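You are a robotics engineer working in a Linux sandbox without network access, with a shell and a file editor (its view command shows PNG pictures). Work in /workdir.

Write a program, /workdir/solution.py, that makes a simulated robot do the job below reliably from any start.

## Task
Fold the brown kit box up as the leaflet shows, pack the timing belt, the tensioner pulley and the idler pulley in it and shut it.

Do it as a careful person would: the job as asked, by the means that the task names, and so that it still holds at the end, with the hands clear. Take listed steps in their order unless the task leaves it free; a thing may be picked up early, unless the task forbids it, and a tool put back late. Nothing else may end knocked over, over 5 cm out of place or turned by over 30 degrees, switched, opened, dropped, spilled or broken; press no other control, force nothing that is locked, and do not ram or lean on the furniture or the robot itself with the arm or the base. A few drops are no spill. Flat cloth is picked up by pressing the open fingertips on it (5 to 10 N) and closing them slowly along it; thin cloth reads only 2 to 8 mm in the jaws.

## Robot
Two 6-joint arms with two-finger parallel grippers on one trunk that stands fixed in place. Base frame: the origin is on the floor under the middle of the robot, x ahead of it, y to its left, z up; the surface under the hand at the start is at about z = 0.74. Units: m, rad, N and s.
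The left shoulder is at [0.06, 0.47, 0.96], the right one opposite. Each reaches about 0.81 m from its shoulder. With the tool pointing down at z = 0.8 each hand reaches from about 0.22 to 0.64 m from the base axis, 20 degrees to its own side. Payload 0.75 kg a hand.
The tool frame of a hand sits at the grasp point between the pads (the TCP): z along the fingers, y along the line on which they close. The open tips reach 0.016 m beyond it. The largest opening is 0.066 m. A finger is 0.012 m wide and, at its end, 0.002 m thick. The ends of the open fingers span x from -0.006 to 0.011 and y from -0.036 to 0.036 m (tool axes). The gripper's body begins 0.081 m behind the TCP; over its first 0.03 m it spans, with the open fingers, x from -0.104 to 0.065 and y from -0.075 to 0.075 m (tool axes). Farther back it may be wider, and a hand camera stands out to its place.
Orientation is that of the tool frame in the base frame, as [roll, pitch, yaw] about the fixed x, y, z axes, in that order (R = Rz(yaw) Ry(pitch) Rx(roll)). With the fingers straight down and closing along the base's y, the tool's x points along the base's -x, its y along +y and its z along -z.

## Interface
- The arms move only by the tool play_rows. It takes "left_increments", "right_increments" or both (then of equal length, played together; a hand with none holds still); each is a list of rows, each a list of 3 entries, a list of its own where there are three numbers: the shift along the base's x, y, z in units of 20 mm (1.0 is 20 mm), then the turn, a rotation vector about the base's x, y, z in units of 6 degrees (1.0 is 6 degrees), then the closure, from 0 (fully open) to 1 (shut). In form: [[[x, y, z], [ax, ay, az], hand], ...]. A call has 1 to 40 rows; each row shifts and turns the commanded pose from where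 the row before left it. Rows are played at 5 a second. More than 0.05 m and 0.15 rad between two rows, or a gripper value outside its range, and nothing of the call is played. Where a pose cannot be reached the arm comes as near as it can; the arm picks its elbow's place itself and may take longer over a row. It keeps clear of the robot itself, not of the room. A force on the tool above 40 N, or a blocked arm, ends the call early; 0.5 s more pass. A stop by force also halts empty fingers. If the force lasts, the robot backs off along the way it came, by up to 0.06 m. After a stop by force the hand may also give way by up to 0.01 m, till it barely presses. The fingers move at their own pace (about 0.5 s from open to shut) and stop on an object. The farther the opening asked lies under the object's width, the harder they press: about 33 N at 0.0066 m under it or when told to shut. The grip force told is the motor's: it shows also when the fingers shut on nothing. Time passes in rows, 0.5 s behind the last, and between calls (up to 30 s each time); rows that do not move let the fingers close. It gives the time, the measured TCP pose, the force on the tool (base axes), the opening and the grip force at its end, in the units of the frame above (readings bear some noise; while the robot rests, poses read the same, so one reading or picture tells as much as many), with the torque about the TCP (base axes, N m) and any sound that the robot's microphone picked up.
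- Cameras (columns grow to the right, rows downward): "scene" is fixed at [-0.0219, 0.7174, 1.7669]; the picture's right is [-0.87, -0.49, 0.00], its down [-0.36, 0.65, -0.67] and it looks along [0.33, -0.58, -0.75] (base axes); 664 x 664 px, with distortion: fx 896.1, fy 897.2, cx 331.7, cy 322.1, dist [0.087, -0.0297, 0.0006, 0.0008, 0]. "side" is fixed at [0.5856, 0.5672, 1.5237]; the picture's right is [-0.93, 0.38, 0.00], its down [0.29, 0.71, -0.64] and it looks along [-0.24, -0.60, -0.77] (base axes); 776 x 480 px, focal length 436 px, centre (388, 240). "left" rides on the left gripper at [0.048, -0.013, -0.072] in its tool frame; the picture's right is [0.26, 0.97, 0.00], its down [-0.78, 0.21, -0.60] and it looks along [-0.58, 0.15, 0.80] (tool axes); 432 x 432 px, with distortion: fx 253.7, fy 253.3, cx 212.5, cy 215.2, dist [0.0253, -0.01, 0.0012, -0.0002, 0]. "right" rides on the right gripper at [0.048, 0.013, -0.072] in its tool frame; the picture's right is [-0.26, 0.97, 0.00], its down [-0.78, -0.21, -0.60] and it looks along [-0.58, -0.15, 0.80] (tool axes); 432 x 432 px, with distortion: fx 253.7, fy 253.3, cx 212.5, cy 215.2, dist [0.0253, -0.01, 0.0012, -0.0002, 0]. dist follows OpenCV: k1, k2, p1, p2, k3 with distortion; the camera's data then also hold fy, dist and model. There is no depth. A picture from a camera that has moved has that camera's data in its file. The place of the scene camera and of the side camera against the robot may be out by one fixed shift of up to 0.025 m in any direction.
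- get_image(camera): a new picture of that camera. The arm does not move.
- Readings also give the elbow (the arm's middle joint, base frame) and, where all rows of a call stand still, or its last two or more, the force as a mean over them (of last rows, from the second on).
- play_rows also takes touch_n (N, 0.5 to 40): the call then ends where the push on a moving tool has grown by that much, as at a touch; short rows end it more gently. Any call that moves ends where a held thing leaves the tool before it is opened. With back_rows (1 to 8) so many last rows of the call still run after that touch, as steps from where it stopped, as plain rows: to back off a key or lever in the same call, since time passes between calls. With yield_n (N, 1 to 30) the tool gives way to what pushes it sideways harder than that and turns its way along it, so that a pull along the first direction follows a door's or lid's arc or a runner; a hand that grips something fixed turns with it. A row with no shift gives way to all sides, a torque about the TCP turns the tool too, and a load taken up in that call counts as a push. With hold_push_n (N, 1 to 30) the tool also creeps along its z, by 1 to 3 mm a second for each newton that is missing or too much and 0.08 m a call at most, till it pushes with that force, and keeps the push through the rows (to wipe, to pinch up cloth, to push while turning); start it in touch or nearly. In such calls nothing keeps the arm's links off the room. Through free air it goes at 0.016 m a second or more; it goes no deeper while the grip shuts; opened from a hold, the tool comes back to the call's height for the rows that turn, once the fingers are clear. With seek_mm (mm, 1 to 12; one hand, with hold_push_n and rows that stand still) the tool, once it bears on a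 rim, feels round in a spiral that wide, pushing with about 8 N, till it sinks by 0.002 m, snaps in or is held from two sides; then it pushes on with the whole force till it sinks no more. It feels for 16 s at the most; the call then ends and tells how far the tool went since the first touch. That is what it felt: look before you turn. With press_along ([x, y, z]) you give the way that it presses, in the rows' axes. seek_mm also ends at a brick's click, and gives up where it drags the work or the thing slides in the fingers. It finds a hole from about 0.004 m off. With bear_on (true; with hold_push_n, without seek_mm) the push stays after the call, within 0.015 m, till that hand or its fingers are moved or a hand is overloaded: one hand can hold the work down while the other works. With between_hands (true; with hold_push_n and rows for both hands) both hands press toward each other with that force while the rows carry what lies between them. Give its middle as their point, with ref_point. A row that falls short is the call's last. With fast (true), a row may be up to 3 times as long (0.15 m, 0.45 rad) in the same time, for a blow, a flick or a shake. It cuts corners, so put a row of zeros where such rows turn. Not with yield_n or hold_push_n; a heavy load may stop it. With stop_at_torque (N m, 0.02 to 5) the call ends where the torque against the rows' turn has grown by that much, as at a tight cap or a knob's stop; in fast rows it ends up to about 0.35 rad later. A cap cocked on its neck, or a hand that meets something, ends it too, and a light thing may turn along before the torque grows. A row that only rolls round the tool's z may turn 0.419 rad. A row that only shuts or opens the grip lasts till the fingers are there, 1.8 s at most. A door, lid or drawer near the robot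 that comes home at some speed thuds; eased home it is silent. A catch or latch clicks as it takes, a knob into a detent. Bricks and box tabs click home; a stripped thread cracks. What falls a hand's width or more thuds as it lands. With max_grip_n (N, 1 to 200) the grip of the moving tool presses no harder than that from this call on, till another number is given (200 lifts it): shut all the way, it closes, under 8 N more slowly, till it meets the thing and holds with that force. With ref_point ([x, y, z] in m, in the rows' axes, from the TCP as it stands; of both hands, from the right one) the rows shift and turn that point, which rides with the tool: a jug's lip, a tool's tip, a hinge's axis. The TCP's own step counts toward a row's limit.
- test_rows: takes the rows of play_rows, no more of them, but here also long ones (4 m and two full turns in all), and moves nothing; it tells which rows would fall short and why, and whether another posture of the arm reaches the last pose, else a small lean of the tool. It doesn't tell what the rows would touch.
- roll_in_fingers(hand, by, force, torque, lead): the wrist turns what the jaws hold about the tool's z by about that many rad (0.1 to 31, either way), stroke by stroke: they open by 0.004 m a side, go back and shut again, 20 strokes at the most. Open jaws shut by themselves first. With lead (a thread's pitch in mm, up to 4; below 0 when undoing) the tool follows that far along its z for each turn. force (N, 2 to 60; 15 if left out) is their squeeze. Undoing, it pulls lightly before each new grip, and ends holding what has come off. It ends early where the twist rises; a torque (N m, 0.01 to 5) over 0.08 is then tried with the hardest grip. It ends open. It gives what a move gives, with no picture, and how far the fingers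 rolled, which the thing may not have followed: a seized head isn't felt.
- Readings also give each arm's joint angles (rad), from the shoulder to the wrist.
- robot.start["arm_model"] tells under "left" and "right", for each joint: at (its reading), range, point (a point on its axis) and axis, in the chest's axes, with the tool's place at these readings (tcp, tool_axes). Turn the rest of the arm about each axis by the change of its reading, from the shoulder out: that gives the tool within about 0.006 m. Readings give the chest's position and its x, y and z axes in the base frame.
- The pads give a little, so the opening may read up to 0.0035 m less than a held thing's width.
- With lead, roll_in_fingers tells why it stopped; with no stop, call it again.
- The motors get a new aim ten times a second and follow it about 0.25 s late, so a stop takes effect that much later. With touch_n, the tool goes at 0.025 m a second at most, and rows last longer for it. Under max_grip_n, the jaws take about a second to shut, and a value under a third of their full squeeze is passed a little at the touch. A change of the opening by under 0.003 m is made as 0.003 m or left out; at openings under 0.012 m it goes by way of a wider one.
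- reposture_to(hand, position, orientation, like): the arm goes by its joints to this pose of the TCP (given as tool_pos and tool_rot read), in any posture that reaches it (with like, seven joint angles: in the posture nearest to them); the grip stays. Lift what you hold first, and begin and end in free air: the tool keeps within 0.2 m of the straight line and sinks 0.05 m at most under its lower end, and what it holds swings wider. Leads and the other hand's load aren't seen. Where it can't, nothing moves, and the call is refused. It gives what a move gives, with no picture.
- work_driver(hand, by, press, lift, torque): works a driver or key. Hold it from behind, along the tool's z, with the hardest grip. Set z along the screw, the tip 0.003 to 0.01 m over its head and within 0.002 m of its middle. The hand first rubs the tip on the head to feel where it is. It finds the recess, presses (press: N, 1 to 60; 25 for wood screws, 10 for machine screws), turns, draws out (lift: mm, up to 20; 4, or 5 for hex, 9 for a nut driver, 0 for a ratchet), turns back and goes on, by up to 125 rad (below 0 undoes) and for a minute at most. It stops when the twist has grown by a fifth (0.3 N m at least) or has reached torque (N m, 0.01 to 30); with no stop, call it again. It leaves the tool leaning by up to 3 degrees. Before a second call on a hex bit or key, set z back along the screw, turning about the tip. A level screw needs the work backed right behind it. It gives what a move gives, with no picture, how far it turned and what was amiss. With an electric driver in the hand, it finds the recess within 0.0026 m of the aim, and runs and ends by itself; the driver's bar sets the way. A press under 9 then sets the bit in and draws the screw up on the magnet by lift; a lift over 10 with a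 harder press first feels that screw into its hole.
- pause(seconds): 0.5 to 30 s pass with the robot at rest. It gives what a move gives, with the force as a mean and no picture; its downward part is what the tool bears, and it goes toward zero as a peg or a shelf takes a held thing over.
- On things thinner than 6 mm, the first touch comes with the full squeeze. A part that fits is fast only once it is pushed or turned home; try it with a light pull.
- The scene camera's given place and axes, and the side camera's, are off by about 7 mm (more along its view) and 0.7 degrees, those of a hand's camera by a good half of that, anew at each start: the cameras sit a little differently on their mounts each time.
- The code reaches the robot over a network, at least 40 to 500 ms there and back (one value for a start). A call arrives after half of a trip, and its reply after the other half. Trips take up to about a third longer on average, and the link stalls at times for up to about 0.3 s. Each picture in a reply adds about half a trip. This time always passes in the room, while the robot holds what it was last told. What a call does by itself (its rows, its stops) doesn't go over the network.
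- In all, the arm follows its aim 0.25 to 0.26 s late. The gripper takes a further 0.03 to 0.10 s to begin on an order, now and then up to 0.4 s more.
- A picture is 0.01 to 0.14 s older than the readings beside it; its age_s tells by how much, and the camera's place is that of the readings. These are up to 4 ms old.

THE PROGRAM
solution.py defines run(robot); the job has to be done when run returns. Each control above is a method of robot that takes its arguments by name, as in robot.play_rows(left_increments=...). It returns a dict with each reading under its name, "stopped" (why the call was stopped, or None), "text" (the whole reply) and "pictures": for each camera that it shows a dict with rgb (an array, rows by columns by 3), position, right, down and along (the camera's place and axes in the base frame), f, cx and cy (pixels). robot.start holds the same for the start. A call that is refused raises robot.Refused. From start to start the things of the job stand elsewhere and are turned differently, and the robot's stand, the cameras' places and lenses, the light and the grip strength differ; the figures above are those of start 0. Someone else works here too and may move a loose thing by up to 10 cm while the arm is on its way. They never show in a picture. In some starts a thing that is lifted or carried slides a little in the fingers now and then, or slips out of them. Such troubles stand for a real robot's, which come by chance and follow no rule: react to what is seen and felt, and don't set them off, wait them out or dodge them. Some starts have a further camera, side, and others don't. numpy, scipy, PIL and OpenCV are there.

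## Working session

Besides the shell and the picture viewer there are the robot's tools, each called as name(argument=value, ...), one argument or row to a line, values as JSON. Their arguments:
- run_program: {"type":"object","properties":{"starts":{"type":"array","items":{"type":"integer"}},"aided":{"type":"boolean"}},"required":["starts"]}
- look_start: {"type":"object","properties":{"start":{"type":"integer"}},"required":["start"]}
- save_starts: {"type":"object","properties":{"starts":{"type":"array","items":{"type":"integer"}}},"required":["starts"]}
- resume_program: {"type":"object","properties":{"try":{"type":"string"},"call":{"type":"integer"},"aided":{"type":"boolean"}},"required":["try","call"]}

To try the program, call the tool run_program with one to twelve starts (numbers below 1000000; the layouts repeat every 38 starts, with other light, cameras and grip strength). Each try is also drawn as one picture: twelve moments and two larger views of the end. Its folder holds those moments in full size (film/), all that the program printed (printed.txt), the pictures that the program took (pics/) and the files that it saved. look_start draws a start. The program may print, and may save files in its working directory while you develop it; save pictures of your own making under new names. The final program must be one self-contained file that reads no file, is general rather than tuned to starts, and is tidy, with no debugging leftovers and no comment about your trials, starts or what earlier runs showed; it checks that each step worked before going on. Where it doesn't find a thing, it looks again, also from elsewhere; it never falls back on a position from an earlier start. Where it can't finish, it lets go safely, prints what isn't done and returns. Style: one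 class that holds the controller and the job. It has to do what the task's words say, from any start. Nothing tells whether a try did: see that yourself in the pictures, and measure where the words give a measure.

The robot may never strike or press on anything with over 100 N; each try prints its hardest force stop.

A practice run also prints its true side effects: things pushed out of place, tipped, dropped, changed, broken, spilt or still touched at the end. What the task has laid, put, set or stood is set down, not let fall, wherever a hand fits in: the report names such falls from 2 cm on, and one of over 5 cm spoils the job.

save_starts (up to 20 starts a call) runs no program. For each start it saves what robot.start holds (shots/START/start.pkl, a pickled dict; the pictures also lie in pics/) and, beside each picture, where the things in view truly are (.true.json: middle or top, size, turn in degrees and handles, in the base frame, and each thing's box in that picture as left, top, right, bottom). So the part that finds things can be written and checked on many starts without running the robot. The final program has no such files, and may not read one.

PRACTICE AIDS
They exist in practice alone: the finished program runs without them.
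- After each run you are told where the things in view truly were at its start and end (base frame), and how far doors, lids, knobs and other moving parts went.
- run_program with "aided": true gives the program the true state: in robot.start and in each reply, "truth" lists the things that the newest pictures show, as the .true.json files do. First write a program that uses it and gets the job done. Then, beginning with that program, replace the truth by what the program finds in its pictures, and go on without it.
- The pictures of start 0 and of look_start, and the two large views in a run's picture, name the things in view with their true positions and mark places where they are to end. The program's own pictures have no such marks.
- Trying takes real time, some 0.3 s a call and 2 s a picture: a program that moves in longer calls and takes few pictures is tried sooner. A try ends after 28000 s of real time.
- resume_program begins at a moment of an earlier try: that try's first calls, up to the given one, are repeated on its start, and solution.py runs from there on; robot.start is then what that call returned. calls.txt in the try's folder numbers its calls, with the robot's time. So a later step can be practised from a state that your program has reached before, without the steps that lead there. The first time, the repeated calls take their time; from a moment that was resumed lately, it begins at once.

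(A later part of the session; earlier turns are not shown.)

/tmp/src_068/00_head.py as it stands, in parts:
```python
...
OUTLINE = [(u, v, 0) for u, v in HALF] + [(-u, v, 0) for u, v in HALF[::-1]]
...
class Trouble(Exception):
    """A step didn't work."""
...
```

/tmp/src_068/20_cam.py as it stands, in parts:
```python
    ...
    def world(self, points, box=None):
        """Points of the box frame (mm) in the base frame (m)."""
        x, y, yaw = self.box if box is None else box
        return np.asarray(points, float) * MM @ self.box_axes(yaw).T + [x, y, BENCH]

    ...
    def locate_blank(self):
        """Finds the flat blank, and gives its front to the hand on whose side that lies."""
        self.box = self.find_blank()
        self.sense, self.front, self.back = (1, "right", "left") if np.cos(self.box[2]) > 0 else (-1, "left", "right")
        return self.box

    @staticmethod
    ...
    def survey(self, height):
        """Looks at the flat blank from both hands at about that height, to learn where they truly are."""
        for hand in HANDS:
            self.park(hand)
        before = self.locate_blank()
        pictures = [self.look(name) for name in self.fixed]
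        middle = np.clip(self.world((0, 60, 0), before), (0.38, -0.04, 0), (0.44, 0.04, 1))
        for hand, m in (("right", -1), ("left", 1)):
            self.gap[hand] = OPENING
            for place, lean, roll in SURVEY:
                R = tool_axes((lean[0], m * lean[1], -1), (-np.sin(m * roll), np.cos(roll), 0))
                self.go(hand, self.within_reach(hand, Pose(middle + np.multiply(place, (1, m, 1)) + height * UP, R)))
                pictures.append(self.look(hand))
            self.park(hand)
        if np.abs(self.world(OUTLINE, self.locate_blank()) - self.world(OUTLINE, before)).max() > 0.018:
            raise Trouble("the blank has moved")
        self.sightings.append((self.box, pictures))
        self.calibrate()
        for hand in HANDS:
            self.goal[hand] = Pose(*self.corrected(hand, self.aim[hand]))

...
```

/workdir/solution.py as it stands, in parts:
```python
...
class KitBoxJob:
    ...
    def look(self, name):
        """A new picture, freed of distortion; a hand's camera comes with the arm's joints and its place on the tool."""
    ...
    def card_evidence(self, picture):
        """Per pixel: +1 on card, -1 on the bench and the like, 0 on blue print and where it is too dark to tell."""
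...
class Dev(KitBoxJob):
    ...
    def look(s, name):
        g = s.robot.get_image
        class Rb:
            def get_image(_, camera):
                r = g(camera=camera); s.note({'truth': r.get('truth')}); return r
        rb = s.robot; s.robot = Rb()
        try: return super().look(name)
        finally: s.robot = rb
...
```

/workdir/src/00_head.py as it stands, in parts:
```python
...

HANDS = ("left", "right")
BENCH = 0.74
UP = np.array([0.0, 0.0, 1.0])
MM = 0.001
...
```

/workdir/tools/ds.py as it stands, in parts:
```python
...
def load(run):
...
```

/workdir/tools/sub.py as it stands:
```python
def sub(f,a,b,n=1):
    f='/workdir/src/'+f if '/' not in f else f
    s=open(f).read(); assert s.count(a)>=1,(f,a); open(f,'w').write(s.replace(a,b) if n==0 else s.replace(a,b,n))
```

```bash
cd /workdir && cat src/30_touch.py src/50_pack.py
```

```text
    # ------------------------------------------------------- hands in the box frame

    def stance(self, camera, lean_u=0.0, lean_v=0.0):
        """Tool axes: upright with the hand's camera toward that direction, then leant (degrees) so that the
        fingers point that far toward +u and +v."""
        fingers = unit([np.tan(np.radians(lean_u)), np.tan(np.radians(lean_v)), -1])
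        axis = np.cross(-W, fingers)
        return self.axes(turn(axis / np.sinc(np.arccos(-fingers[2]) / np.pi)) @ unit(camera), fingers)

    def axes(self, camera, fingers):
        x, z = self.heading(camera), self.heading(fingers)
        return np.column_stack([x, np.cross(z, x), z])

    @staticmethod
    def lean_for(hand, place):
        """How far a tool has to lean away from its shoulder to reach a place in the base frame."""
        distance = np.linalg.norm((place - SHOULDER[hand])[:2])
        return np.degrees(np.arcsin(np.clip((distance - 0.555) / (HAND + TIP[2]), 0, 0.75)))

    def reaching(self, hand, place, least):
        """Tool axes leant away from the shoulder, by at least so many degrees, and enough to reach the place."""
        way = unit((place - SHOULDER[hand]) * [1, 1, 0])
        c, s = cos_sin(max(least, self.lean_for(hand, place)))
        return tool_axes(s * way - c * UP, np.cross(UP, way))

    def at(self, point, R, finger=None, push=(0, 0, 0), gap=None):
        """The pose that puts a fingertip on a point (mm): the one on that side, or the middle between both."""
        side = 0 if finger is None else np.sign(R[:, 1] @ self.heading(finger))
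        tip = TIP + [0, side * (OPENING if gap is None else gap) / 2, 0]
        return Pose(self.world(point) - R @ tip, R, self.heading(push), gap)

    def fingertip(self, hand, finger=None):
        p, R = self.pose(hand)
        side = 0 if finger is None else np.sign(R[:, 1] @ self.heading(finger))
        return self.local(p + R @ (TIP + [0, side * self.opening(hand) / 2, 0]))

    def on(self, panel, point, folds=None):
        """Where a point of a panel, given as on the flat blank, is."""
        R, t = self.placements(folds)[panel]
        return R @ np.asarray(point, float) + t

    def go(self, hand, *poses):
        """By the joints to the first pose, and straight on through the others."""
        self.move(hand, *self.swing(hand, *poses[0][:2]), *poses[1:], step=0.035)

    def approach(self, hand, gap, *poses):
        """Goes through free air with this opening, to a pose just short of the work."""
        if hand in self.pins:
            self.rise(hand)
        self.gap[hand] = gap
        self.go(hand, *poses)
        self.learn(hand)

    def rise(self, hand, height=85):
        """Goes up till the fingertips are at least so high (mm), as straight as the arm's reach allows."""
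        p, R = self.goal[hand][:2]
        self.pins.pop(hand, None)
        way = BENCH + height * MM - (p + R @ TIP)[2]
        if way > 0.005:
            self.move(hand, self.within_reach(hand, Pose(p + UP * way, R)))

    @staticmethod
    def within_reach(hand, pose):
        """A pose in free air, brought as much nearer to the shoulder as the arm needs."""
        wrist = pose.p - pose.R[:, 2] * HAND - SHOULDER[hand]
        beyond = max(np.linalg.norm(wrist[:2]) - np.sqrt(0.585 ** 2 - wrist[2] ** 2), 0)
        return pose.shifted(-beyond * unit(wrist * [1, 1, 0]))

    def park(self, hand):
        self.rise(hand, self.safe_height(hand))
        self.go(hand, Pose(*self.rest_pose(hand)))

    def safe_height(self, hand):
        return 255 if hand == self.back and self.folds["back wall"] > 10 else 95

    def pin(self, hand, point, force, lean):
        """Holds the card down on the bench with the shut fingertips, unless it does so already."""
        if self.pins.get(hand) == point:
            return
        R, spot = self.stance((-1, -0.3 * np.sign(lean[1]), 0), *lean), np.array([*point, 0.0])
        self.approach(hand, 0, self.at(spot + 90 * W, R), self.at(spot + 14 * W, R))
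        self.move(hand, self.at(spot + 6 * W, R), *[self.at(spot + 5 * W, R, push=-f * W) for f in (8, force)])
        self.pins[hand] = point

    def grip_card(self, hand, pose):
        """Shuts the jaws gently on a panel, and feels whether it is there."""
        self.move(hand, *[pose._replace(gap=gap) for gap in (0.05, 0.035, 0.02, 0.01, 0, 0, 0)])
        if self.opening(hand) < 0.0008:
            raise Trouble("the jaws missed the card")

    def release_card(self, hand, pose, back):
        self.move(hand, pose._replace(gap=0.01), pose._replace(gap=0.02), pose.drawn_back(back))

    def overlook(self):
        """Brings the free hands to where their cameras see the box from the front and from the back."""
        ways = {}
        for hand, m in ((self.front, -1), (self.back, 1)):
            if hand not in self.pins:
                self.rise(hand, self.safe_height(hand))
                spot = (-20, 235, 280) if self.safe_height(hand) > 200 else (-20, 150 * m, 200)
                self.gap[hand] = OPENING
                ways[hand] = self.swing(hand, *self.within_reach(hand, self.at(spot, self.stance(m * V, 0, -15 * m)))[:2])
        self.move_both(0.04, **ways)
        for hand in ways:
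            self.learn(hand)
        return [self.look(name) for name in (*ways, *self.fixed)]

    def let_go(self):
        """Eases both hands off whatever they touch or hold, and takes them to their resting poses."""
        for hand in self.goal:
            self.goal[hand] = Pose(*self.pose(hand))
        hands = [hand for hand in (self.back, self.front) if hand in self.goal]
        for hand in hands:
            pose = self.goal[hand]
            with suppress(*self.mishaps):
                self.play({hand: [pose._replace(gap=min(self.opening(hand) + 0.016, OPENING))] * 3}, max_grip_n=200)
                self.move(hand, pose.drawn_back(0.012), self.within_reach(hand, pose.drawn_back(0.05))._replace(gap=OPENING),
                          step=0.012)
        for hand in hands:
            with suppress(*self.mishaps):
                self.rise(hand, self.safe_height(hand) + 50)
            with suppress(*self.mishaps):
                self.reset(hand)

    # ------------------------------------------------------------ handling the parts

    def grasp_axes(self, name, place):
        """Tool axes for taking a part: across the belt, or across the arm's reach for a pulley."""
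        hand, point = PARTS[name].hand, np.array([*place[:2], BENCH])
        R = self.reaching(hand, point, 0 if name == BELT else 6)
        if name != BELT:
            return R
        across = rot_z(place[2]) @ V
        return tool_axes(R[:, 2], across * np.sign(across @ R[:, 1]))

    @staticmethod
    def above(place, R, height):
        """The fingertips so high above where they take a part that lies at a place."""
        return Pose(np.array([*place[:2], BENCH + 0.005 + height]) - R @ TIP, R)

    def take(self, name, place):
        """Homes in on a part with the hand's camera, and grips it; gives its place and the tool's axes."""
        part = PARTS[name]
        for distance, span in ((0.07, 0.13), (0, 0.04)):
            R = self.grasp_axes(name, place)
            self.approach(part.hand, OPENING, self.above(place, R, 0.035).drawn_back(distance))
            score, place = self.match_part(name, self.look(part.hand), place[:2], (span, span))
            if score < 0.68:
                raise Trouble(f"the {name} is no longer where it was")
            if self.folds["back wall"] > 10 and self.room_from_lid(name, place, self.box) < 0.004:
                raise Trouble(f"the {name} lies under the lid")
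        R = self.grasp_axes(name, place)
        self.move(part.hand, self.above(place, R, 0.028), self.above(place, R, 0), step=0.012)
        self.set_grip(part.hand, 0, max_grip_n=part.grip)
        self.wait(1)
        self.check_hold(name)
        return place, R

    def check_hold(self, name):
        part = PARTS[name]
        if abs(self.opening(part.hand) - part.width + 0.0015) > 0.007:
            raise Trouble(f"the {name} isn't in the jaws")

    def transfer(self, name, place, goal, closing, floor=0.0, height=0.035):
        """Carries a part to a goal at that height and sets it down there, with the jaws along a line."""
        hand = PARTS[name].hand
        place, R = self.take(name, place)
        turns = [rot_z(np.arctan2(k * closing[1], k * closing[0]) - np.arctan2(R[1, 1], R[0, 1])) @ R for k in (1, -1)]
        end = min(turns, key=lambda Q: abs(self.inverse(hand, goal + 0.06 * UP, Q)[5]))
        try:
            self.move(hand, self.above(place, R, 0.02))
            self.set_down(name, goal, end, floor, height)
        except self.mishaps:
            self.set_down(name, place, R, 0.0, height)
            raise

    def set_down(self, name, place, R, floor, height):
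        """Lifts the part in the jaws to that height, takes it to a place and lets go of it on the floor there."""
        hand = PARTS[name].hand
        self.check_hold(name)
        self.rise(hand, height / MM + 5)
        self.check_hold(name)
        self.move(hand, self.within_reach(hand, self.above(place, R, height)), self.above(place, R, min(height, 0.06)))
        self.check_hold(name)
        self.move(hand, self.above(place, R, floor + 0.006), self.above(place, R, floor), step=0.012)
        self.set_grip(hand, min(PARTS[name].width + 0.011, OPENING), max_grip_n=200)
        self.move(hand, self.above(place, R, 0.06))

    def footprint(self, name, place):
        """Points along a part's middle line; it reaches half its width beyond them."""
        reach = (PARTS[name].length - PARTS[name].width) / 2
        return np.array([*place[:2], BENCH]) + np.outer(np.linspace(-reach, reach, 5), rot_z(place[2]) @ U)

    def clearance(self, name, place, box):
        """How far a part at a place is from the flat blank in that pose."""
        outline = self.world(OUTLINE, box)
        inside = max(cv2.pointPolygonTest(outline[:, :2].astype(np.float32), tuple(point[:2]), True)
                     for point in self.footprint(name, place))
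        return -inside - PARTS[name].width / 2

    def is_awkward(self, name, place):
        """Whether a part lies so far away, or so near the lid, that it can't go straight into the box."""
        return (self.lean_for(PARTS[name].hand, place) > (4 if name == BELT else 16)
                or self.room_from_lid(name, place, self.packing_pose()) < 0.026)

    def room_from_lid(self, name, place, box):
        """How far the gripper's body stays from the raised lid of a box in that pose, in taking a part."""
        if PARTS[name].hand == self.front:
            return np.inf
        pose = self.above(place, self.grasp_axes(name, place), 0)
        body = pose.p + np.array([(x, y, -0.1) for x in (-0.104, 0.065) for y in (-0.08, 0.08)]) @ pose.R.T
        return ((body - self.world((0, 254, 0), box)) @ self.box_axes(box[2]) @ V).min()

    def is_in_the_way(self, name, place):
        end, half = self.bench_pose(), PARTS[name].width / 2
        u, v, _ = ((self.footprint(name, place) - [*end[:2], BENCH]) @ self.box_axes(end[2])).T
        return (np.any((np.abs(u) < 0.185 + half) & (v > -0.255 - half) & (v < 0.375 + half))
                or min(self.clearance(name, place, box) for box in blend([self.box, end], 8)) < 0.008)

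    def set_aside(self, name, places):
        """Moves a part to the nearest free spot at its hand's end of the bench.  A far pulley is taken with the
        tool leant outward; that lean is turned aside on the way, lest the wrist straighten."""
        m = np.sign(SHOULDER[PARTS[name].hand][1])
        farthest = max(m * place[1] for place in places.values())
        spots = [np.array([x, m * y, 0]) for x in np.arange(0.40 if name == BELT else 0.34, 0.59, 0.02)
                 for y in (0.41, 0.43, np.clip(farthest, 0.43, 0.5))]

        def cost(spot):
            room = min([np.linalg.norm(spot[:2] - place[:2]) - 0.095 for other, place in places.items() if other != name]
                       + [self.clearance(name, spot, self.box) - 0.025, 0.0])
            return np.linalg.norm(spot[:2] - places[name][:2]) - 30 * room

        spot = min(spots, key=cost)
        askew = 50 if name != BELT and self.lean_for(PARTS[name].hand, places[name]) > 16 else 0
        self.transfer(name, places[name], np.array([*spot[:2], BENCH]), rot_z(np.radians(askew)) @ V)
        places[name] = spot

    def clear_bench(self):
        """Sets the parts aside that are in the way of the blank, or awkward to reach."""
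        places = {name: self.find_part(name) for name in PARTS}
        for name in PARTS:
            if self.is_in_the_way(name, places[name]) or self.is_awkward(name, places[name]):
                self.set_aside(name, places)

    def is_inside(self, name, place):
        u, v, _ = np.abs(self.local(self.footprint(name, place))).max(0) + PARTS[name].width / 2 / MM
        return u < 92 and v < 92

    def put_in(self, name, place):
        """Puts a part in the box: the belt in the half on the robot's left, the pulleys in the other."""
        hand = PARTS[name].hand
        goal = self.world(({BELT: 0, TENSIONER: -38, IDLER: 40}[name], 38 if hand == self.back else -32, 0))
        self.transfer(name, place, goal, self.heading(V if name == BELT else U), CARD * MM, 0.225 if hand == self.back else 0.075)
        score, place = self.match_part(name, self.look(hand), goal[:2], (0.05, 0.05))
        if score < 0.6 or not self.is_inside(name, place):
            raise Trouble(f"the {name} isn't in the box")
        self.packed.add(name)

    def pack(self, name):
        """Does what is next to get a part into the box, by where the two lie."""
        hand = PARTS[name].hand
        self.park("left" if hand == "right" else "right")
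        place = self.find_part(name)
        if self.is_inside(name, place):
            self.packed.add(name)
        elif self.room_from_lid(name, place, self.box) < 0.014:
            self.shift_box(self.posed(0.40, np.clip(self.sense * place[1] - 0.42, -0.16, 0.01), -2))
        elif self.is_awkward(name, place):
            self.set_aside(name, {other: self.find_part(other) for other in PARTS if PARTS[other].hand == hand})
        elif not self.is_at(self.packing_pose(), 2):
            self.shift_box(self.packing_pose())
        else:
            self.put_in(name, place)
```

```bash
cd /workdir && cat src/40_fold.py
```

```text
    # ------------------------------------------------------------ sides and ears

    def bench_pose(self):
        """Where the blank is folded: in front of the robot, its front toward one hand and its lid toward the other."""
        return self.posed(0.422, -0.08, 0)

    def packing_pose(self):
        return self.posed(0.40, 0.01, -2)

    def posed(self, x, y, degrees):
        """A pose of the box, given as for a box whose front is on the robot's right."""
        yaw = np.radians(degrees) if self.sense > 0 else np.pi - np.radians(degrees)
        return np.array([x, self.sense * y, self.box[2] + (yaw - self.box[2] + np.pi) % (2 * np.pi) - np.pi])

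    def slide_blank(self, gain):
        """Drags the flat blank to its place with one fingertip of each hand; these go so many times as far, for they slip."""
        spots = {self.front: np.array([0, -100, CARD + 1]), self.back: np.array([30, 190, CARD + 1])}
        start, end = self.box, self.bench_pose()

        def pose(hand, up=0, force=0, drag=0):
            place = self.world(spots[hand])
            way = self.world(spots[hand], end) - self.world(spots[hand], start)
            pose = self.at(spots[hand] + up * W, self.reaching(hand, place, 8))
            return pose._replace(push=drag * way / (np.linalg.norm(way) + 0.005) - force * UP)

        for hand in HANDS:
            self.approach(hand, 0, pose(hand, 70), pose(hand, 12))
        ways = {hand: [pose(hand, 3), pose(hand, 0, 4), pose(hand, 0, 9)] for hand in HANDS}
        for self.box in blend([start, start + gain * (end - start)], 14):
            for hand in HANDS:
                ways[hand].append(pose(hand, 0, 9, 9))
        self.play({hand: way + [way[-1], pose(hand, 0, 7), pose(hand, 0, 3), pose(hand, 4), pose(hand, 30)]
                   for hand, way in ways.items()})
        self.box = end

    def swung(self, panel, angle):
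        """The way out along a panel from its crease, and its inner face's normal, at a fold angle."""
        R = self.placements({panel: angle})[panel][0]
        return R @ PANELS[panel][2], R[:, 2]

    def pick_up_ear(self, k):
        """Presses a fingertip against a flat front ear's edge and raises that by friction, on an arc about its crease."""
        hand, R, edge = self.front, self.stance(-U, 6 + 6 * k, 5), np.array([118.0 * k, -148.9, 0])

        def tip():
            u, v, w = self.fingertip(hand, -V)
            return np.array([np.clip(u, edge[0] - 3, edge[0] + 3), v, w])

        self.pin(self.back, (5, 60), 20, (20, -42))
        self.approach(hand, OPENING, *[self.at(edge - 5 * V + w * W, R, -V) for w in (85, 10)])
        self.move(hand, self.at(edge - 5 * V + 3 * W, R, -V), self.at(edge - 5 * V, R, -V, -4 * W))
        start = tip()
        for ease in np.linspace(0, 1, 6):
            if (tip() - start) @ V < 2:
                self.move(hand, *[self.at(start + 1.5 * ease * (W + V), R, -V, 7 * V - 3 * (1 - ease) * W)] * 2)
        for push in (8, 9, 10):
            self.move(hand, *[self.at(tip(), R, -V, push * V - 3 * W)] * 2)
        crease = tip() + 60.7 * V
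        rays = [s * W - c * V for c, s in map(cos_sin, range(0, 61, 5))]
        self.move(hand, *[self.at(crease + 60.7 * ray, R, -V, -9 * ray) for ray in rays],
                  self.at(crease + 60.7 * rays[-1], R, -V, -3 * rays[-1]), self.at(crease + 68.7 * rays[-1], R, -V))
        self.folds["front ear", k] = 27

    def lift_side(self, k):
        """Grips the raised front ear, and with it lifts the side far enough for a finger to get behind that."""
        hand, (ray, normal) = self.front, self.swung(("front ear", k), 50)
        R = self.rotation(normal, -14 if k == NEAR else -6) @ self.stance(-U, 0, 40)
        spot = np.array([131 * k, -88.2, CARD / 2]) + 16 * ray
        self.pin(self.back, (5, 60), 20, (20, -42))
        self.approach(hand, OPENING, self.at((131 * k, -175, 70), R, -V), self.at((131 * k, -166, 12), R, -V))
        self.move(hand, self.at((131 * k, -156, 6), R, -V), self.at((131 * k, -120, 7), R, -V), self.at(spot - 5 * normal, R, -V),
                  *[self.at(spot - 5 * normal, R, -V, gap=gap) for gap in (0.055, 0.044, 0.033, 0.022, 0.013)],
                  *[self.at(spot, R, gap=0)] * 4)
        if self.opening(hand) < 0.0008:
            raise Trouble("the jaws missed the ear")
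        way = [self.at(spot, R).turned(self.rotation(V, -k * a), self.world((96.5 * k, 0, CARD / 2))) for a in range(5, 51, 5)]
        self.move(hand, *way)
        self.wait(4)
        self.move(hand, *way[:3:-1])
        self.release_card(hand, way[4], 0.06)
        self.folds.update({("side", k): 25, ("front ear", k): 27})

    def sweep_way(self, k, R, angles, force):
        """Poses in which the outer fingertip bears on a side near its edge, at these fold angles."""
        side, out = ("side", k), k * U
        down = unit(R[:, 2] @ self.box_axes(self.box[2]) * [1, 0, 1])
        pad = k * np.cross(V, down)
        way = []
        for angle in angles:
            ray, normal = self.swung(side, angle)
            edge = self.on(side, (144.7 * k, -60, 0), {side: angle})
            if down @ normal < 0:
                way.append(self.at(edge + down * np.clip((3 - edge[2]) / down[2], 0, 12), R, out, force * pad))
            else:
                way.append(self.at(edge - 9 * ray, R, out, force * normal))
        return way

    def sweep_side(self, k):
        """Pushes a lifted side up and far over, so that it springs back to upright.  Half way, the other finger
        twists the front ear outward, which would else prop the side up."""
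        hand, side, out = self.front, ("side", k), k * U
        R = self.stance(-V, 15, 3) if k == NEAR else self.stance(V, -8, 25)
        self.pin(self.back, (5, 60), 20, (20, -42))
        self.approach(hand, OPENING, *[self.at((151.7 * k, -60, w), R, out) for w in (85, 5)])
        spot = self.on(side, (135.7 * k, -60, 0), {side: 88})
        twist = [self.at(spot + 6 * cos_sin(a)[1] * out, turn(R[:, 2] * np.radians(-k * self.sense * a)) @ R, out + V, -5 * out)
                 for a in np.linspace(0, 83 - 3 * k, 14)]
        self.move(hand, *self.sweep_way(k, R, (20, 24), 1), *self.sweep_way(k, R, (28, 32, 36), 3),
                  *self.sweep_way(k, R, range(40, 91, 5), 5))
        self.move(hand, *twist)
        self.move(hand, *twist[::-2], twist[0], *self.sweep_way(k, R, range(95, 121, 5), 5),
                  *self.sweep_way(k, R, range(125, 151, 5), 6), *self.sweep_way(k, R, np.linspace(154, 168, 5), 7))
        self.wait(10)
        self.move(hand, *self.sweep_way(k, R, np.linspace(168, 75, 8), 0))
        self.folds.update({side: 88, ("front ear", k): -20, ("back ear", k): -20})

    def turn_ear(self, k):
        """Grips a front ear from above and turns it in."""
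        hand, ear, side = self.front, ("front ear", k), ("side", k)

        def pose(angle, slope=85, up=0):
            folds = {ear: angle, side: slope}
            Q = self.placements(folds)[ear][0]
            return self.at(self.on(ear, ((125 + up) * k, -124.2, CARD / 2), folds), self.axes(-k * Q @ V, -k * Q @ U))

        start, slope = max(self.folds[ear], -20), np.clip(self.folds[side], 82, 92)
        self.pin(self.back, (-10, 62), 12, (12, -40))
        self.approach(hand, OPENING, pose(start, slope, 60), pose(start, slope, 28))
        self.move(hand, pose(start, slope), step=0.012)
        self.grip_card(hand, pose(start, slope))
        self.move(hand, *map(pose, np.linspace(start, 140, 24)))
        self.wait(6)
        self.move(hand, *map(pose, np.linspace(140, 80, 9)))
        self.release_card(hand, pose(80), 0.05)
        self.folds.update({ear: 82, side: 85})

    def sweep_ear(self, k):
        """Pushes a back ear in with the shut fingers."""
        hand, ear = self.back, ("back ear", k)
        R = self.reaching(hand, self.world((110 * k, 85, 0)), 15)

        def pose(angle):
            return self.at(self.on(ear, (142 * k, 130.2, -10), {ear: angle}), R).drawn_back(-0.018)

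        start = self.folds[ear] - 30
        self.rise(hand, 95)
        self.pin(self.front, (-10, -62), 12, (5, 35))
        self.approach(hand, 0, pose(start).shifted(0.055 * UP), pose(start))
        self.move(hand, *map(pose, np.linspace(start, 148, 21)))
        self.wait(6)
        self.move(hand, *map(pose, np.linspace(148, 65, 7)))
        self.folds[ear] = 84

    # ----------------------------------------------------------------- front wall

    def roll_pose(self, wall, over, u=0):
        """The inner finger behind the inner wall's edge, with the front wall at an angle and the rest rolled so far over."""
        top = np.interp(over, (0, 25, 110), (0, 13, 96))
        folds, total = {"front wall": wall, "wall top": top, "inner wall": over - top}, wall + over
        spot = self.on("inner wall", (u, np.interp(total, (40, 80, 188, 228), (-182, -178, -180, -190)), 0), folds)
        spot[1] -= np.interp(over, (60, 120), (2, 0))
        lean = np.interp(total, (90, 180, 215, 240), (40, 35, 18, 2))
        gap = np.clip((spot[1] + 93.1 + np.interp(over, (0, 30, 90, 115), (0, 7, 6, 0))) * MM / cos_sin(lean)[0], 0, OPENING)
        push = self.placements(folds)["inner wall"][0][:, 2] * np.interp(total, (30, 90, 120), (1, 2.5, 5))
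        if over < 90:
            gap = max(gap, np.interp(wall, (42, 88), (0, 0.05)))
        return self.at(spot, self.stance(-U, 0, lean), V, push * W if over > 90 else push, gap)

    def lift_front(self):
        """One hand tips the box by its near side, the other slips under the front wall and starts its crease."""
        front, back, u = self.front, self.back, -78
        R, hold = self.stance(-U, 0, 40), self.at((-96.5, 10, 26), self.stance(V, 0, -25))
        self.approach(front, 0, self.at((u, -215, 85), R), self.at((u, -215, 9), R))
        self.approach(back, 0.04, hold.shifted(0.07 * UP), hold.shifted(0.03 * UP))
        self.move(back, hold)
        self.set_grip(back, 0)
        if self.opening(back) < 0.0008:
            raise Trouble("the jaws missed the side")
        self.move(back, hold.shifted(0.028 * UP), step=0.008)
        self.move(front, self.at((u, -178, 6), R), step=0.012)
        self.move(back, hold, hold._replace(push=-12 * UP), step=0.008)
        self.move(front, *[self.roll_pose(a, 0, u) for a in range(15, 56, 5)])
        self.wait(2)
        self.move(front, *[self.roll_pose(a, 0, u) for a in range(45, 10, -8)], self.at((u, -215, 20), R))
        self.move(back, hold, hold._replace(gap=0.01), hold._replace(gap=0.03))
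        self.folds["front wall"] = 16

    def roll_front(self):
        """Raises the front wall, rolls the inner wall over the ears, and presses its tabs into their slots."""
        hand, R, leant = self.front, self.stance(-U), self.stance(-U, 0, 40)
        self.pin(self.back, (15, 55), 20, (12, -30))
        if self.folds["wall top"] + self.folds["inner wall"] < 50:
            self.approach(hand, 0, *[self.at((0, -210, w), leant) for w in (85, 13)])
            self.move(hand, *[self.roll_pose(wall, 0) for wall in range(15, 86, 5)])
            self.move(hand, *[self.roll_pose(88, over) for over in range(0, 127, 9)])
        else:
            # Creases that are soft already don't carry the front wall up, so the outer finger has to.
            start = self.at((0, -152, 4), leant, -V)
            self.approach(hand, OPENING, start.drawn_back(0.11), start.drawn_back(0.05))
            self.move(hand, start, *[self.at(self.on("front wall", (0, -127, 0), {"front wall": wall}), leant, -V, wall / 13 * V)
                                     for wall in range(15, 94, 6)], step=0.012)
            self.move(hand, self.roll_pose(88, 126)._replace(push=self.heading(6 * V - 4 * W)), step=0.004)
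        self.move(hand, *[self.roll_pose(88, over) for over in (134, 143, 152)])
        self.move(hand, self.at((0, -93.1, 8), R, -V, gap=0.03), self.at((0, -93.1, 7), R, -V, -2 * W, 0.03))
        self.seat_tabs()

    def seat_tabs(self):
        """Pinches the rolled wall low down, which brings its tabs over their slots, and pushes harder and harder
        till both have clicked in.  Tabs that jam on the floor on their way come free when the tool rocks."""
        hand, R = self.front, self.stance(-U)
        self.move(hand, *[self.at((0, -93.1 + max(gap * 500, 4.8), 7), R, gap=gap)
                          for gap in (0.024, 0.018, 0.012, 0, 0) for _ in range(3)])
        for lean in (8, 11, 14, 14):
            if self.opening(hand) > 0.011:
                self.move(hand, *[self.at((0, -88.3, 7), self.stance(-U, 0, a)) for a in blend([0, lean, lean, 0, 0], 3)])
        force, pinched = 4, self.opening(hand) <= 0.011
        for _ in range(14):
            if pinched and self.clicks < 2:
                force = min(force + np.clip((35 - np.linalg.norm(self.reading[hand + "_contact_force"])) / 1.8, 0, 4), 38)
                self.move(hand, *[self.at((0, -88.3, 7.5 - force / 8), R, push=-force * W)] * 3)
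        self.move(hand, *[self.at((0, -88.3, self.fingertip(hand)[2]), R, gap=gap) for gap in (0, 0, 0.024, 0.024)],
                  *[self.at((0, -88.3, w), R, gap=OPENING) for w in (12, 18, 24)])
        self.folds.update(ROLLED if pinched else {"front wall": 50, "wall top": 56, "inner wall": 54})

    def lock_front(self):
        """Rolls the front wall, or takes it anew if it stands rolled but its tabs aren't home."""
        if not self.is_rolled():
            return self.roll_front()
        self.approach(self.front, 0.03, self.rim_pose(up=75), self.rim_pose(up=40))
        self.move(self.front, self.rim_pose(up=-13), step=0.012)
        self.seat_tabs()

    def rim_pose(self, tilt=0.0, push=0.0, up=0.0):
        """The grip from above on the rolled front wall, with the box tipped forward by so many degrees."""
        pose = self.at((0, -88.3, 20 + up), self.stance(-U), push=-push * W)
        return pose.turned(self.rotation(U, tilt), self.world((0, -93.1, 0)))

    def take_rim(self):
        hand = self.front
        self.approach(hand, 0.04, self.rim_pose(up=75), self.rim_pose(up=40))
        self.move(hand, self.rim_pose(), step=0.015)
        self.set_grip(hand, 0)
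        if self.opening(hand) < 0.005:
            raise Trouble("the jaws missed the front wall")

    def leave_rim(self):
        self.move(self.front, *[self.rim_pose()._replace(gap=gap) for gap in (0, 0, 0.024, 0.024)])

    def carry_box(self, to, push):
        """Takes the box by its front wall to a pose, and holds it down there."""
        self.take_rim()
        way = [self.rim_pose(2, up=3)]
        for self.box in blend([self.box, to], 10):
            way.append(self.rim_pose(2, up=3))
        self.move(self.front, *way, self.rim_pose(), self.rim_pose(0, push / 2), self.rim_pose(0, push))

    def shift_box(self, to):
        self.carry_box(to, 0)
        self.leave_rim()

    # ------------------------------------------------------- back wall, wings and flap

    def wing_pose(self, k, angle, folds=None, slant=30, radius=29):
        """The jaws on a wing at an angle, so far from its crease; they come from the lid's end and slant inward."""
        wing, (c, s) = ("wing", k), cos_sin(slant)
        folds = {**(folds or {}), wing: angle}
        Q = self.placements(folds)[wing][0]
        return self.at(self.on(wing, ((92 + radius) * k, 276, CARD / 2), folds),
                       self.axes(Q @ (s * V - k * c * U), Q @ (-c * V - k * s * U)))

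    def raise_back(self):
        """Tips the box forward so that the lid is in the air, grips that by a wing and raises the back wall with it."""
        front, back, tilt = self.front, self.back, 35
        start, end = self.box, self.posed(0.41, 0.0, 16)

        def pose(wall, lid, tilt=0):
            return self.wing_pose(NEAR, 0, {"base": tilt, "back wall": wall, "lid": lid})

        self.box = end
        grip = pose(self.folds["back wall"] - 1, self.folds["lid"] - 1, tilt)
        self.box = start
        self.approach(back, OPENING, grip.drawn_back(0.11))
        self.take_rim()
        way = [self.rim_pose(t, up=t / 3) for t in (4, 8, 12)]
        for self.box, t in zip(blend([start, end], 10), blend([12, tilt], 10)):
            way.append(self.rim_pose(t, up=4))
        self.move(front, *way, self.rim_pose(tilt))
        try:
            self.move(back, grip.drawn_back(0.035))
            self.learn(back)
            self.move(back, grip, step=0.015)
            self.grip_card(back, grip)
        except Trouble:
            self.move(back, grip._replace(gap=OPENING), grip.drawn_back(0.11))
            self.move(front, *[self.rim_pose(t) for t in blend([tilt, 0], 10)])
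            raise
        shares = np.linspace(0, 1, 12)
        self.play({front: [self.rim_pose(tilt * (1 - t), 8 * t * t) for t in shares],
                   back: [pose(40 * t, 18 * t, tilt * (1 - t)) for t in shares]})
        self.move(back, *[pose(wall, 18) for wall in np.linspace(44, 93, 13)])
        self.wait(6)
        self.move(back, *[pose(*angles) for angles in blend([(93, 18), (44, 6)], 10)])
        self.release_card(back, pose(44, 6), 0.07)
        self.leave_rim()
        self.folds.update({"back wall": 41, "lid": 6})

    def turn_wing(self, k):
        """Grips a wing and turns it in as far as the finger between it and the lid allows."""
        hand, start = self.back, self.folds["wing", k]
        self.carry_box(self.posed(0.41, 0.0, 16), 8)
        grip = self.wing_pose(k, start)
        self.approach(hand, OPENING, grip.drawn_back(0.075).shifted(0.05 * UP), grip.drawn_back(0.075), grip.drawn_back(0.035))
        self.move(hand, grip, step=0.015)
        self.grip_card(hand, grip)
        self.move(hand, *[self.wing_pose(k, angle) for angle in np.linspace(start, 138, 22)])
        self.wait(6)
        self.move(hand, *[self.wing_pose(k, angle) for angle in np.linspace(138, 83, 9)])
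        self.release_card(hand, self.wing_pose(k, 83), 0.07)
        self.leave_rim()
        self.folds["wing", k] = 80

    def pinch_wing(self, k):
        """Squeezes a wing and the lid together like pliers, so that the wing springs back to square."""
        hand = self.back

        def pose(angle):
            half = (180 - angle) / 2
            (c, s), depth = cos_sin(half), np.interp(angle, (95, 120, 145, 160), (34, 39, 52, 56))
            pose = self.wing_pose(k, -half, slant=35, radius=4.3 - depth * c)
            return pose._replace(gap=((depth + min(depth, 40)) * s + CARD * c) * MM)

        self.carry_box(self.posed(0.41, 0.0, 16) if k == FAR else self.posed(0.42, 0.0, -8), 24)
        wide = pose(95)._replace(gap=OPENING)
        outside = [wide.drawn_back(0.07).shifted(0.05 * UP), wide.drawn_back(0.07)]
        self.approach(hand, OPENING, *outside, wide.drawn_back(0.045))
        self.move(hand, wide, step=0.012)
        self.move(hand, *[pose(a) for a in (90, 100, 110, 120, 128, 136, 144, 150, 156, 162, 162) for _ in range(2)])
        self.wait(5)
        self.move(hand, *map(pose, (150, 135, 120, 108, 95)), wide, *outside[::-1])
        self.leave_rim()
        self.folds["wing", k] = 92

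    def bend_flap(self):
        """Grips the flap and bends it in; its spring is what holds the lid shut later."""
        hand, start = self.back, [self.folds[name] for name in ("back wall", "lid", "flap")]

        def pose(wall, lid, flap):
            folds = {"back wall": wall, "lid": lid, "flap": flap}
            return self.at(self.on("flap", (0, 330, CARD / 2), folds), self.axes(-U, -self.placements(folds)["flap"][0] @ V))

        self.carry_box(self.packing_pose(), 8)
        grip = pose(*start)
        self.approach(hand, OPENING, grip.drawn_back(0.06), grip.drawn_back(0.04))
        self.move(hand, grip, step=0.015)
        self.grip_card(hand, grip)
        self.move(hand, *[pose(*angles) for angles in blend([start, (38, 0, 115)], 24)])
        self.wait(4)
        self.move(hand, *[pose(*angles) for angles in blend([(38, 0, 115), (44, 0, 68)], 8)])
        self.release_card(hand, pose(44, 0, 68), 0.05)
        self.leave_rim()
        self.folds.update({"back wall": 38, "lid": 7, "flap": 64})

    # ------------------------------------------------------------------- shutting

    def hinge_pose(self, wall, lid, distance, push=0):
        """The upper finger on the lid, so far from its crease; when near that, the lower one is on the back wall."""
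        lean = np.interp(lid, (0, 50, 70, 90), (-54, -49.5, -32, -14))
        spot = self.on("lid", (0, 139.6 + distance, 0), {"back wall": wall, "lid": lid})
        return self.at(spot, self.stance(-U, 0, lean), -V, -push * V, OPENING)

    def lid_pose(self, lid, push=3):
        """The fingers across the hinge: they hold the back wall upright and the lid at an angle."""
        return self.hinge_pose(90, lid, np.interp(lid, (50, 70, 90), (55.3, 58.5, 62.6)), push)

    def felt_lid(self):
        """The lid's angle, as the finger on it tells."""
        _, v, w = self.fingertip(self.back, -V)
        return np.degrees(np.arctan2(91.6 - v, w - 49.5))

    def bring_lid_over(self):
        """Pushes the back wall upright before the lid comes down, lest the wings land on the back ears.  A lid that
        is still stiff serves as the lever; once it is creased, the push has to go on the wall itself."""
        front, back, R, along = self.front, self.back, self.stance(-U, 0, 50), self.heading(V)
        if self.folds["lid"] < 25:
            keys = ((22, 0, 160, 0), (40, 5, 155, 0), (55, 15, 140, 0), (68, 22, 110, 0), (78, 30, 70, 3), (88, 45, 55, 3),
                    (90, 52, 55.5, 3))
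            way = [self.hinge_pose(*key) for key in (keys[0], *blend(keys, 5))]
        else:
            keys = ((self.folds["back wall"] - 15, 0, 0), (70, 3, 0), (90, 4, 0), (90, 2, 0.03), (90, 3, OPENING))
            way = [self.at(self.on("back wall", (0, 134, 0), {"back wall": wall}), self.stance(-U, 0, -54), V, -push * V, gap)
                   for wall, push, gap in (keys[0], *blend(keys, 6))]
        self.approach(front, 0, self.at((0, -120, 100), R), self.at((0, -105, 32), R))
        self.move(front, self.at((0, -95, 32), R))
        self.approach(back, way[0].gap, way[0].shifted(0.09 * along + 0.13 * UP), way[0].shifted(0.09 * along), way[0])
        self.move(back, *way, *map(self.lid_pose, (54, 56, 58, 60)))
        self.move(front, self.at((0, -140, 32), R))

    def tuck_flap(self):
        """Holds the flap in with one finger while the other hand lowers the lid, till the flap is behind the wall."""
        front, back, along = self.front, self.back, self.heading(V)

        def pose(lid, flap, push):
            spot = self.on("flap", (0, 337.6, -1), {"back wall": 90, "lid": lid, "flap": flap})
            return self.at(spot, self.stance(-U, 0, 50), push=push * V)

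        self.move(back, *map(self.lid_pose, (63, 66, 69, 72, 74)))
        lid = min(self.felt_lid() + 1, 80)
        if lid < 63:
            raise Trouble("the wings don't go in")
        self.move(front, *[pose(lid, 60, 0).shifted(-d * along) for d in (0.04, 0.015)])
        self.learn(front)
        keys = blend(((55, 0), (80, 2), (95, 4), (106, 5)), 4)
        self.move_both(**{front: [pose(lid, *key) for key in keys], back: [self.lid_pose(74, 3 + push) for _, push in keys]})
        for aim in range(76, 97, 2):
            if self.felt_lid() < 80:
                lid = min(self.felt_lid() + 3, 80)
                self.move_both(**{front: [pose(lid, min(142 - lid / 2, 106), 5)], back: [self.lid_pose(aim, 7)]})
        self.move(front, pose(lid, 102, 0).shifted(0.002 * UP - 0.015 * along))

    def press_lid(self):
        """Presses the lid down level; tells whether it went, or the flap stands on the front wall."""
        hand, along = self.front, self.heading(V)

        def pose(lid, up=0, push=0):
            spot = self.on("lid", (0, 292.6, -up), {"back wall": 90, "lid": lid})
            return self.at(spot, self.stance(-U, 0, 25), push=-push * W)

        aside = pose(80, 15).shifted(-0.05 * along)
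        self.move(hand, aside, pose(80, 12), *[pose(lid, 0, 3) for lid in (81, 83, 85)])
        if self.fingertip(hand)[2] > 72:
            self.move(hand, pose(80, 15), aside.shifted(-0.03 * along))
            return False
        self.move(hand, pose(87, 0, 4), pose(89, 0, 4))
        for push in (4, 6, 9, 13):
            self.move(hand, pose(90, 0, push), pose(90, 0, push))
            if self.fingertip(hand)[2] < 51.5:
                break
        self.wait(15)
        self.move(self.back, self.lid_pose(82, 0).shifted(0.03 * (along + UP)))
        self.move(hand, pose(90, 20), step=0.005)
        self.wait(10)
        return True

    def shut_lid(self):
        if not self.is_at(self.packing_pose(), 3) and self.folds["back wall"] + self.folds["lid"] < 105:
            self.shift_box(self.packing_pose())
            self.rise(self.front)
        self.bring_lid_over()
        self.folds.update({"back wall": 48, "lid": 47})
        for _ in range(3):
            self.tuck_flap()
            if self.press_lid():
                self.folds.update({"back wall": 88, "lid": 92, "flap": 87})
                return
        raise Trouble("the flap doesn't go in")
```

```bash
cd /workdir && ls runs/073_start562/pics | head -40; cat /tmp/fb.py; ls runs | sed 's/_.*//' | sort | uniq -c | tail -12; df -h /workdir | tail -1
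```

```text
000_left.json
000_left.png
000_right.json
000_right.png
000_scene.json
000_scene.png
000_side.json
000_side.png
007_scene.json
007_scene.png
008_side.json
008_side.png
009_scene.json
009_scene.png
010_side.json
010_side.png
012_right.json
012_right.png
015_right.json
015_right.png
017_right.json
017_right.png
020_right.json
020_right.png
022_right.json
022_right.png
025_right.json
025_right.png
029_left.json
029_left.png
032_left.json
032_left.png
034_left.json
034_left.png
037_left.json
037_left.png
039_left.json
039_left.png
042_left.json
042_left.png
import sys,json,glob,numpy as np,cv2
sys.path.insert(0,'/workdir'); sys.path.insert(0,'/workdir/tools')
import solution as S, ds
def pic(f):
    j=json.load(open(f[:-4]+'.json')); name=f[:-4].split('_')[-1]
    j['rgb']=cv2.imread(f)[...,::-1].copy()
    return name,j
class R:
    Refused=Exception
    def __init__(s,files): s.p=dict(map(pic,files)); s.start={'pictures':s.p}
    def get_image(s,camera): return {'pictures':{camera:s.p[camera]}}
run=sys.argv[1]
sc=sorted(glob.glob(f'/workdir/runs/{run}/pics/*_scene.png')); sd=sorted(glob.glob(f'/workdir/runs/{run}/pics/*_side.png'))
ims=[]
for k in (1,2,3,5,6,7):
    s=S.KitBoxJob(R([sc[k],sd[k]])); b=s.locate_blank(); print(sc[k][-13:],b*[1e3,1e3,57.3])
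    if k in (1,3):
        for n in s.fixed:
            p=s.look(n); ims.append(ds.draw(s,p)); e=s.card_evidence(p); ims.append(cv2.cvtColor(((e+1)*127).astype(np.uint8),cv2.COLOR_GRAY2BGR))
ds.mont(ims,'/workdir/v/a.png',4,400)
      1 062
      1 063
      1 064
      4 065
      6 066
     10 067
     12 068
      1 069
      1 070
      1 071
      1 072
     12 073
/dev/vda        252G   11G   71G  13% /
```

```bash
cd /workdir && cat > /tmp/mv.py <<'EOF'
import sys,json,glob,numpy as np,cv2,os
sys.path.insert(0,'/workdir'); sys.path.insert(0,'/workdir/tools')
import solution as S
def pic(f):
    j=json.load(open(f[:-4]+'.json')); name=f[:-4].split('_')[-1]
    j['rgb']=cv2.imread(f)[...,::-1].copy()
    return name,j
class R:
    Refused=Exception
    def __init__(s,files): s.p=dict(map(pic,files)); s.start={'pictures':s.p}
    def get_image(s,camera): return {'pictures':{camera:s.p[camera]}}
for run in sorted(glob.glob('/workdir/runs/06[678]_*')+glob.glob('/workdir/runs/073_*')):
    out=[]
    for cam in ('scene','side'):
        sc=sorted(glob.glob(f'{run}/pics/*_{cam}.png'))
        if len(sc)<4: out.append('none'); continue
        E=[]
        for k in (2,3):
            s=S.KitBoxJob(R([sc[k]])); E.append(s.card_evidence(s.look(cam)))
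        f=lambda a,b: int(np.sum(cv2.blur(np.abs(a-b),(5,5))>1.4))
        out.append((f(*E), f(E[0],np.roll(E[1],7,0)), f(E[0],np.roll(E[1],7,1))))
    print(os.path.basename(run),out)
EOF
python3 /tmp/mv.py
```

```text
066_start119 [(0, 7023, 2887), (0, 2542, 3801)]
066_start218 [(0, 3856, 2601), (10, 6517, 4337)]
066_start232 [(0, 3692, 4009), (0, 3162, 4222)]
066_start44 [(0, 5462, 4575), (2, 3166, 3830)]
066_start50 [(6, 4041, 2777), (0, 5329, 3943)]
066_start66 [(0, 4866, 4092), (0, 3741, 4299)]
067_start127 [(5, 4350, 2994), (0, 3438, 5185)]
067_start166 [(0, 5372, 3994), (0, 4266, 5306)]
067_start208 [(0, 4148, 3425), (0, 4271, 5685)]
067_start250 [(0, 4326, 3992), (0, 7063, 5948)]
067_start295 [(0, 3774, 3425), (4, 2372, 2444)]
067_start337 [(0, 2933, 3162), (0, 4535, 2745)]
067_start377 [(0, 3212, 1823), (0, 5026, 1700)]
067_start390 [(45, 3687, 2715), (0, 5451, 4726)]
067_start78 [(0, 3677, 1640), (0, 4996, 3082)]
067_start87 [(0, 4549, 4985), (0, 1718, 3293)]
068_start295 [(0, 3774, 3417), (4, 2376, 2453)]
068_start533 [(0, 1401, 1507), (0, 4549, 4612)]
068_start535 [(0, 3819, 2910), (0, 5774, 4623)]
068_start539 [(0, 3054, 3008), (0, 2056, 1899)]
068_start540 [(0, 3157, 2186), (0, 3489, 3830)]
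068_start547 [(0, 3850, 4252), (0, 5418, 4760)]
068_start549 [(0, 4216, 3075), (0, 3544, 4494)]
068_start551 [(0, 5195, 3540), (0, 2645, 1760)]
068_start552 [(0, 1649, 1575), (0, 4254, 2876)]
068_start553 [(0, 6224, 7910), (0, 9284, 3565)]
068_start555 [(0, 5780, 4650), (0, 3463, 3097)]
068_start556 [(0, 4452, 4269), (2, 3955, 3114)]
073_start390 [(45, 3688, 2732), (0, 5417, 4735)]
073_start557 [(0, 3090, 4428), (0, 2263, 2702)]
073_start558 [(14, 5385, 6679), (6, 3576, 5976)]
073_start559 [(0, 5552, 4499), (0, 5225, 5473)]
073_start562 [(0, 2398, 3185), (0, 2458, 3669)]
073_start563 [(0, 6974, 4361), (0, 5387, 4303)]
073_start564 [(0, 3727, 4878), (0, 2475, 4242)]
073_start566 [(0, 2465, 3156), (0, 3898, 3788)]
073_start568 [(0, 4893, 3740), (11, 2648, 2911)]
073_start569 [(0, 4505, 6955), (0, 5626, 5732)]
073_start593 [(0, 4837, 5759), (0, 4388, 3828)]
073_start87 [(0, 4550, 4997), (0, 1718, 3289)]
```

```bash
cd /workdir && python3 - <<'EOF'
import sys; sys.path.insert(0,'tools')
from sub import sub
sub('src/20_cam.py','''        before = self.locate_blank()
        pictures = [self.look(name) for name in self.fixed]
        middle = np.clip(self.world((0, 60, 0), before), (0.38, -0.04, 0), (0.44, 0.04, 1))
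''','''        self.locate_blank()
        pictures = [self.look(name) for name in self.fixed]
        middle = np.clip(self.world((0, 60, 0)), (0.38, -0.04, 0), (0.44, 0.04, 1))
''')
sub('src/20_cam.py','''        if np.abs(self.world(OUTLINE, self.locate_blank()) - self.world(OUTLINE, before)).max() > 0.018:
            raise Trouble("the blank has moved")
''','''        change = np.abs(self.card_evidence(self.look(pictures[0]["name"])) - self.card_evidence(pictures[0]))
        if np.sum(cv2.blur(change, (5, 5)) > 1.4) > 500:
            raise Trouble("the blank has moved")
''')
sub('src/20_cam.py','''("left", "right")
        return self.box
''' if False else '''(-1, "left", "right")
        return self.box
''','''(-1, "left", "right")
''')
EOF
grep -n "locate_blank\|find_blank" src/*.py; ls shots | wc -l; for d in shots/*; do ls $d/pics | grep -q side || echo "no side $d"; done; for d in runs/*; do ls $d/pics 2>/dev/null | grep -q side || echo "no side $d"; done | tail -20
```

```text
src/20_cam.py:88:    def find_blank(self):
src/20_cam.py:107:    def locate_blank(self):
src/20_cam.py:109:        self.box = self.find_blank()
src/20_cam.py:150:        self.locate_blank()
38
no side runs/042_start1
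no side runs/043_start1
no side runs/044_start1
no side runs/045_start1
no side runs/046_start1
no side runs/047_start1
no side runs/048_start1
no side runs/049_start1
no side runs/050_start1
no side runs/051_start1
no side runs/052_start1
no side runs/053_start1
no side runs/054_start1
no side runs/055_start1
no side runs/056_start1
no side runs/060_start0
no side runs/061_start0
no side runs/062_start0
no side runs/063_start0
no side runs/070_start555
```

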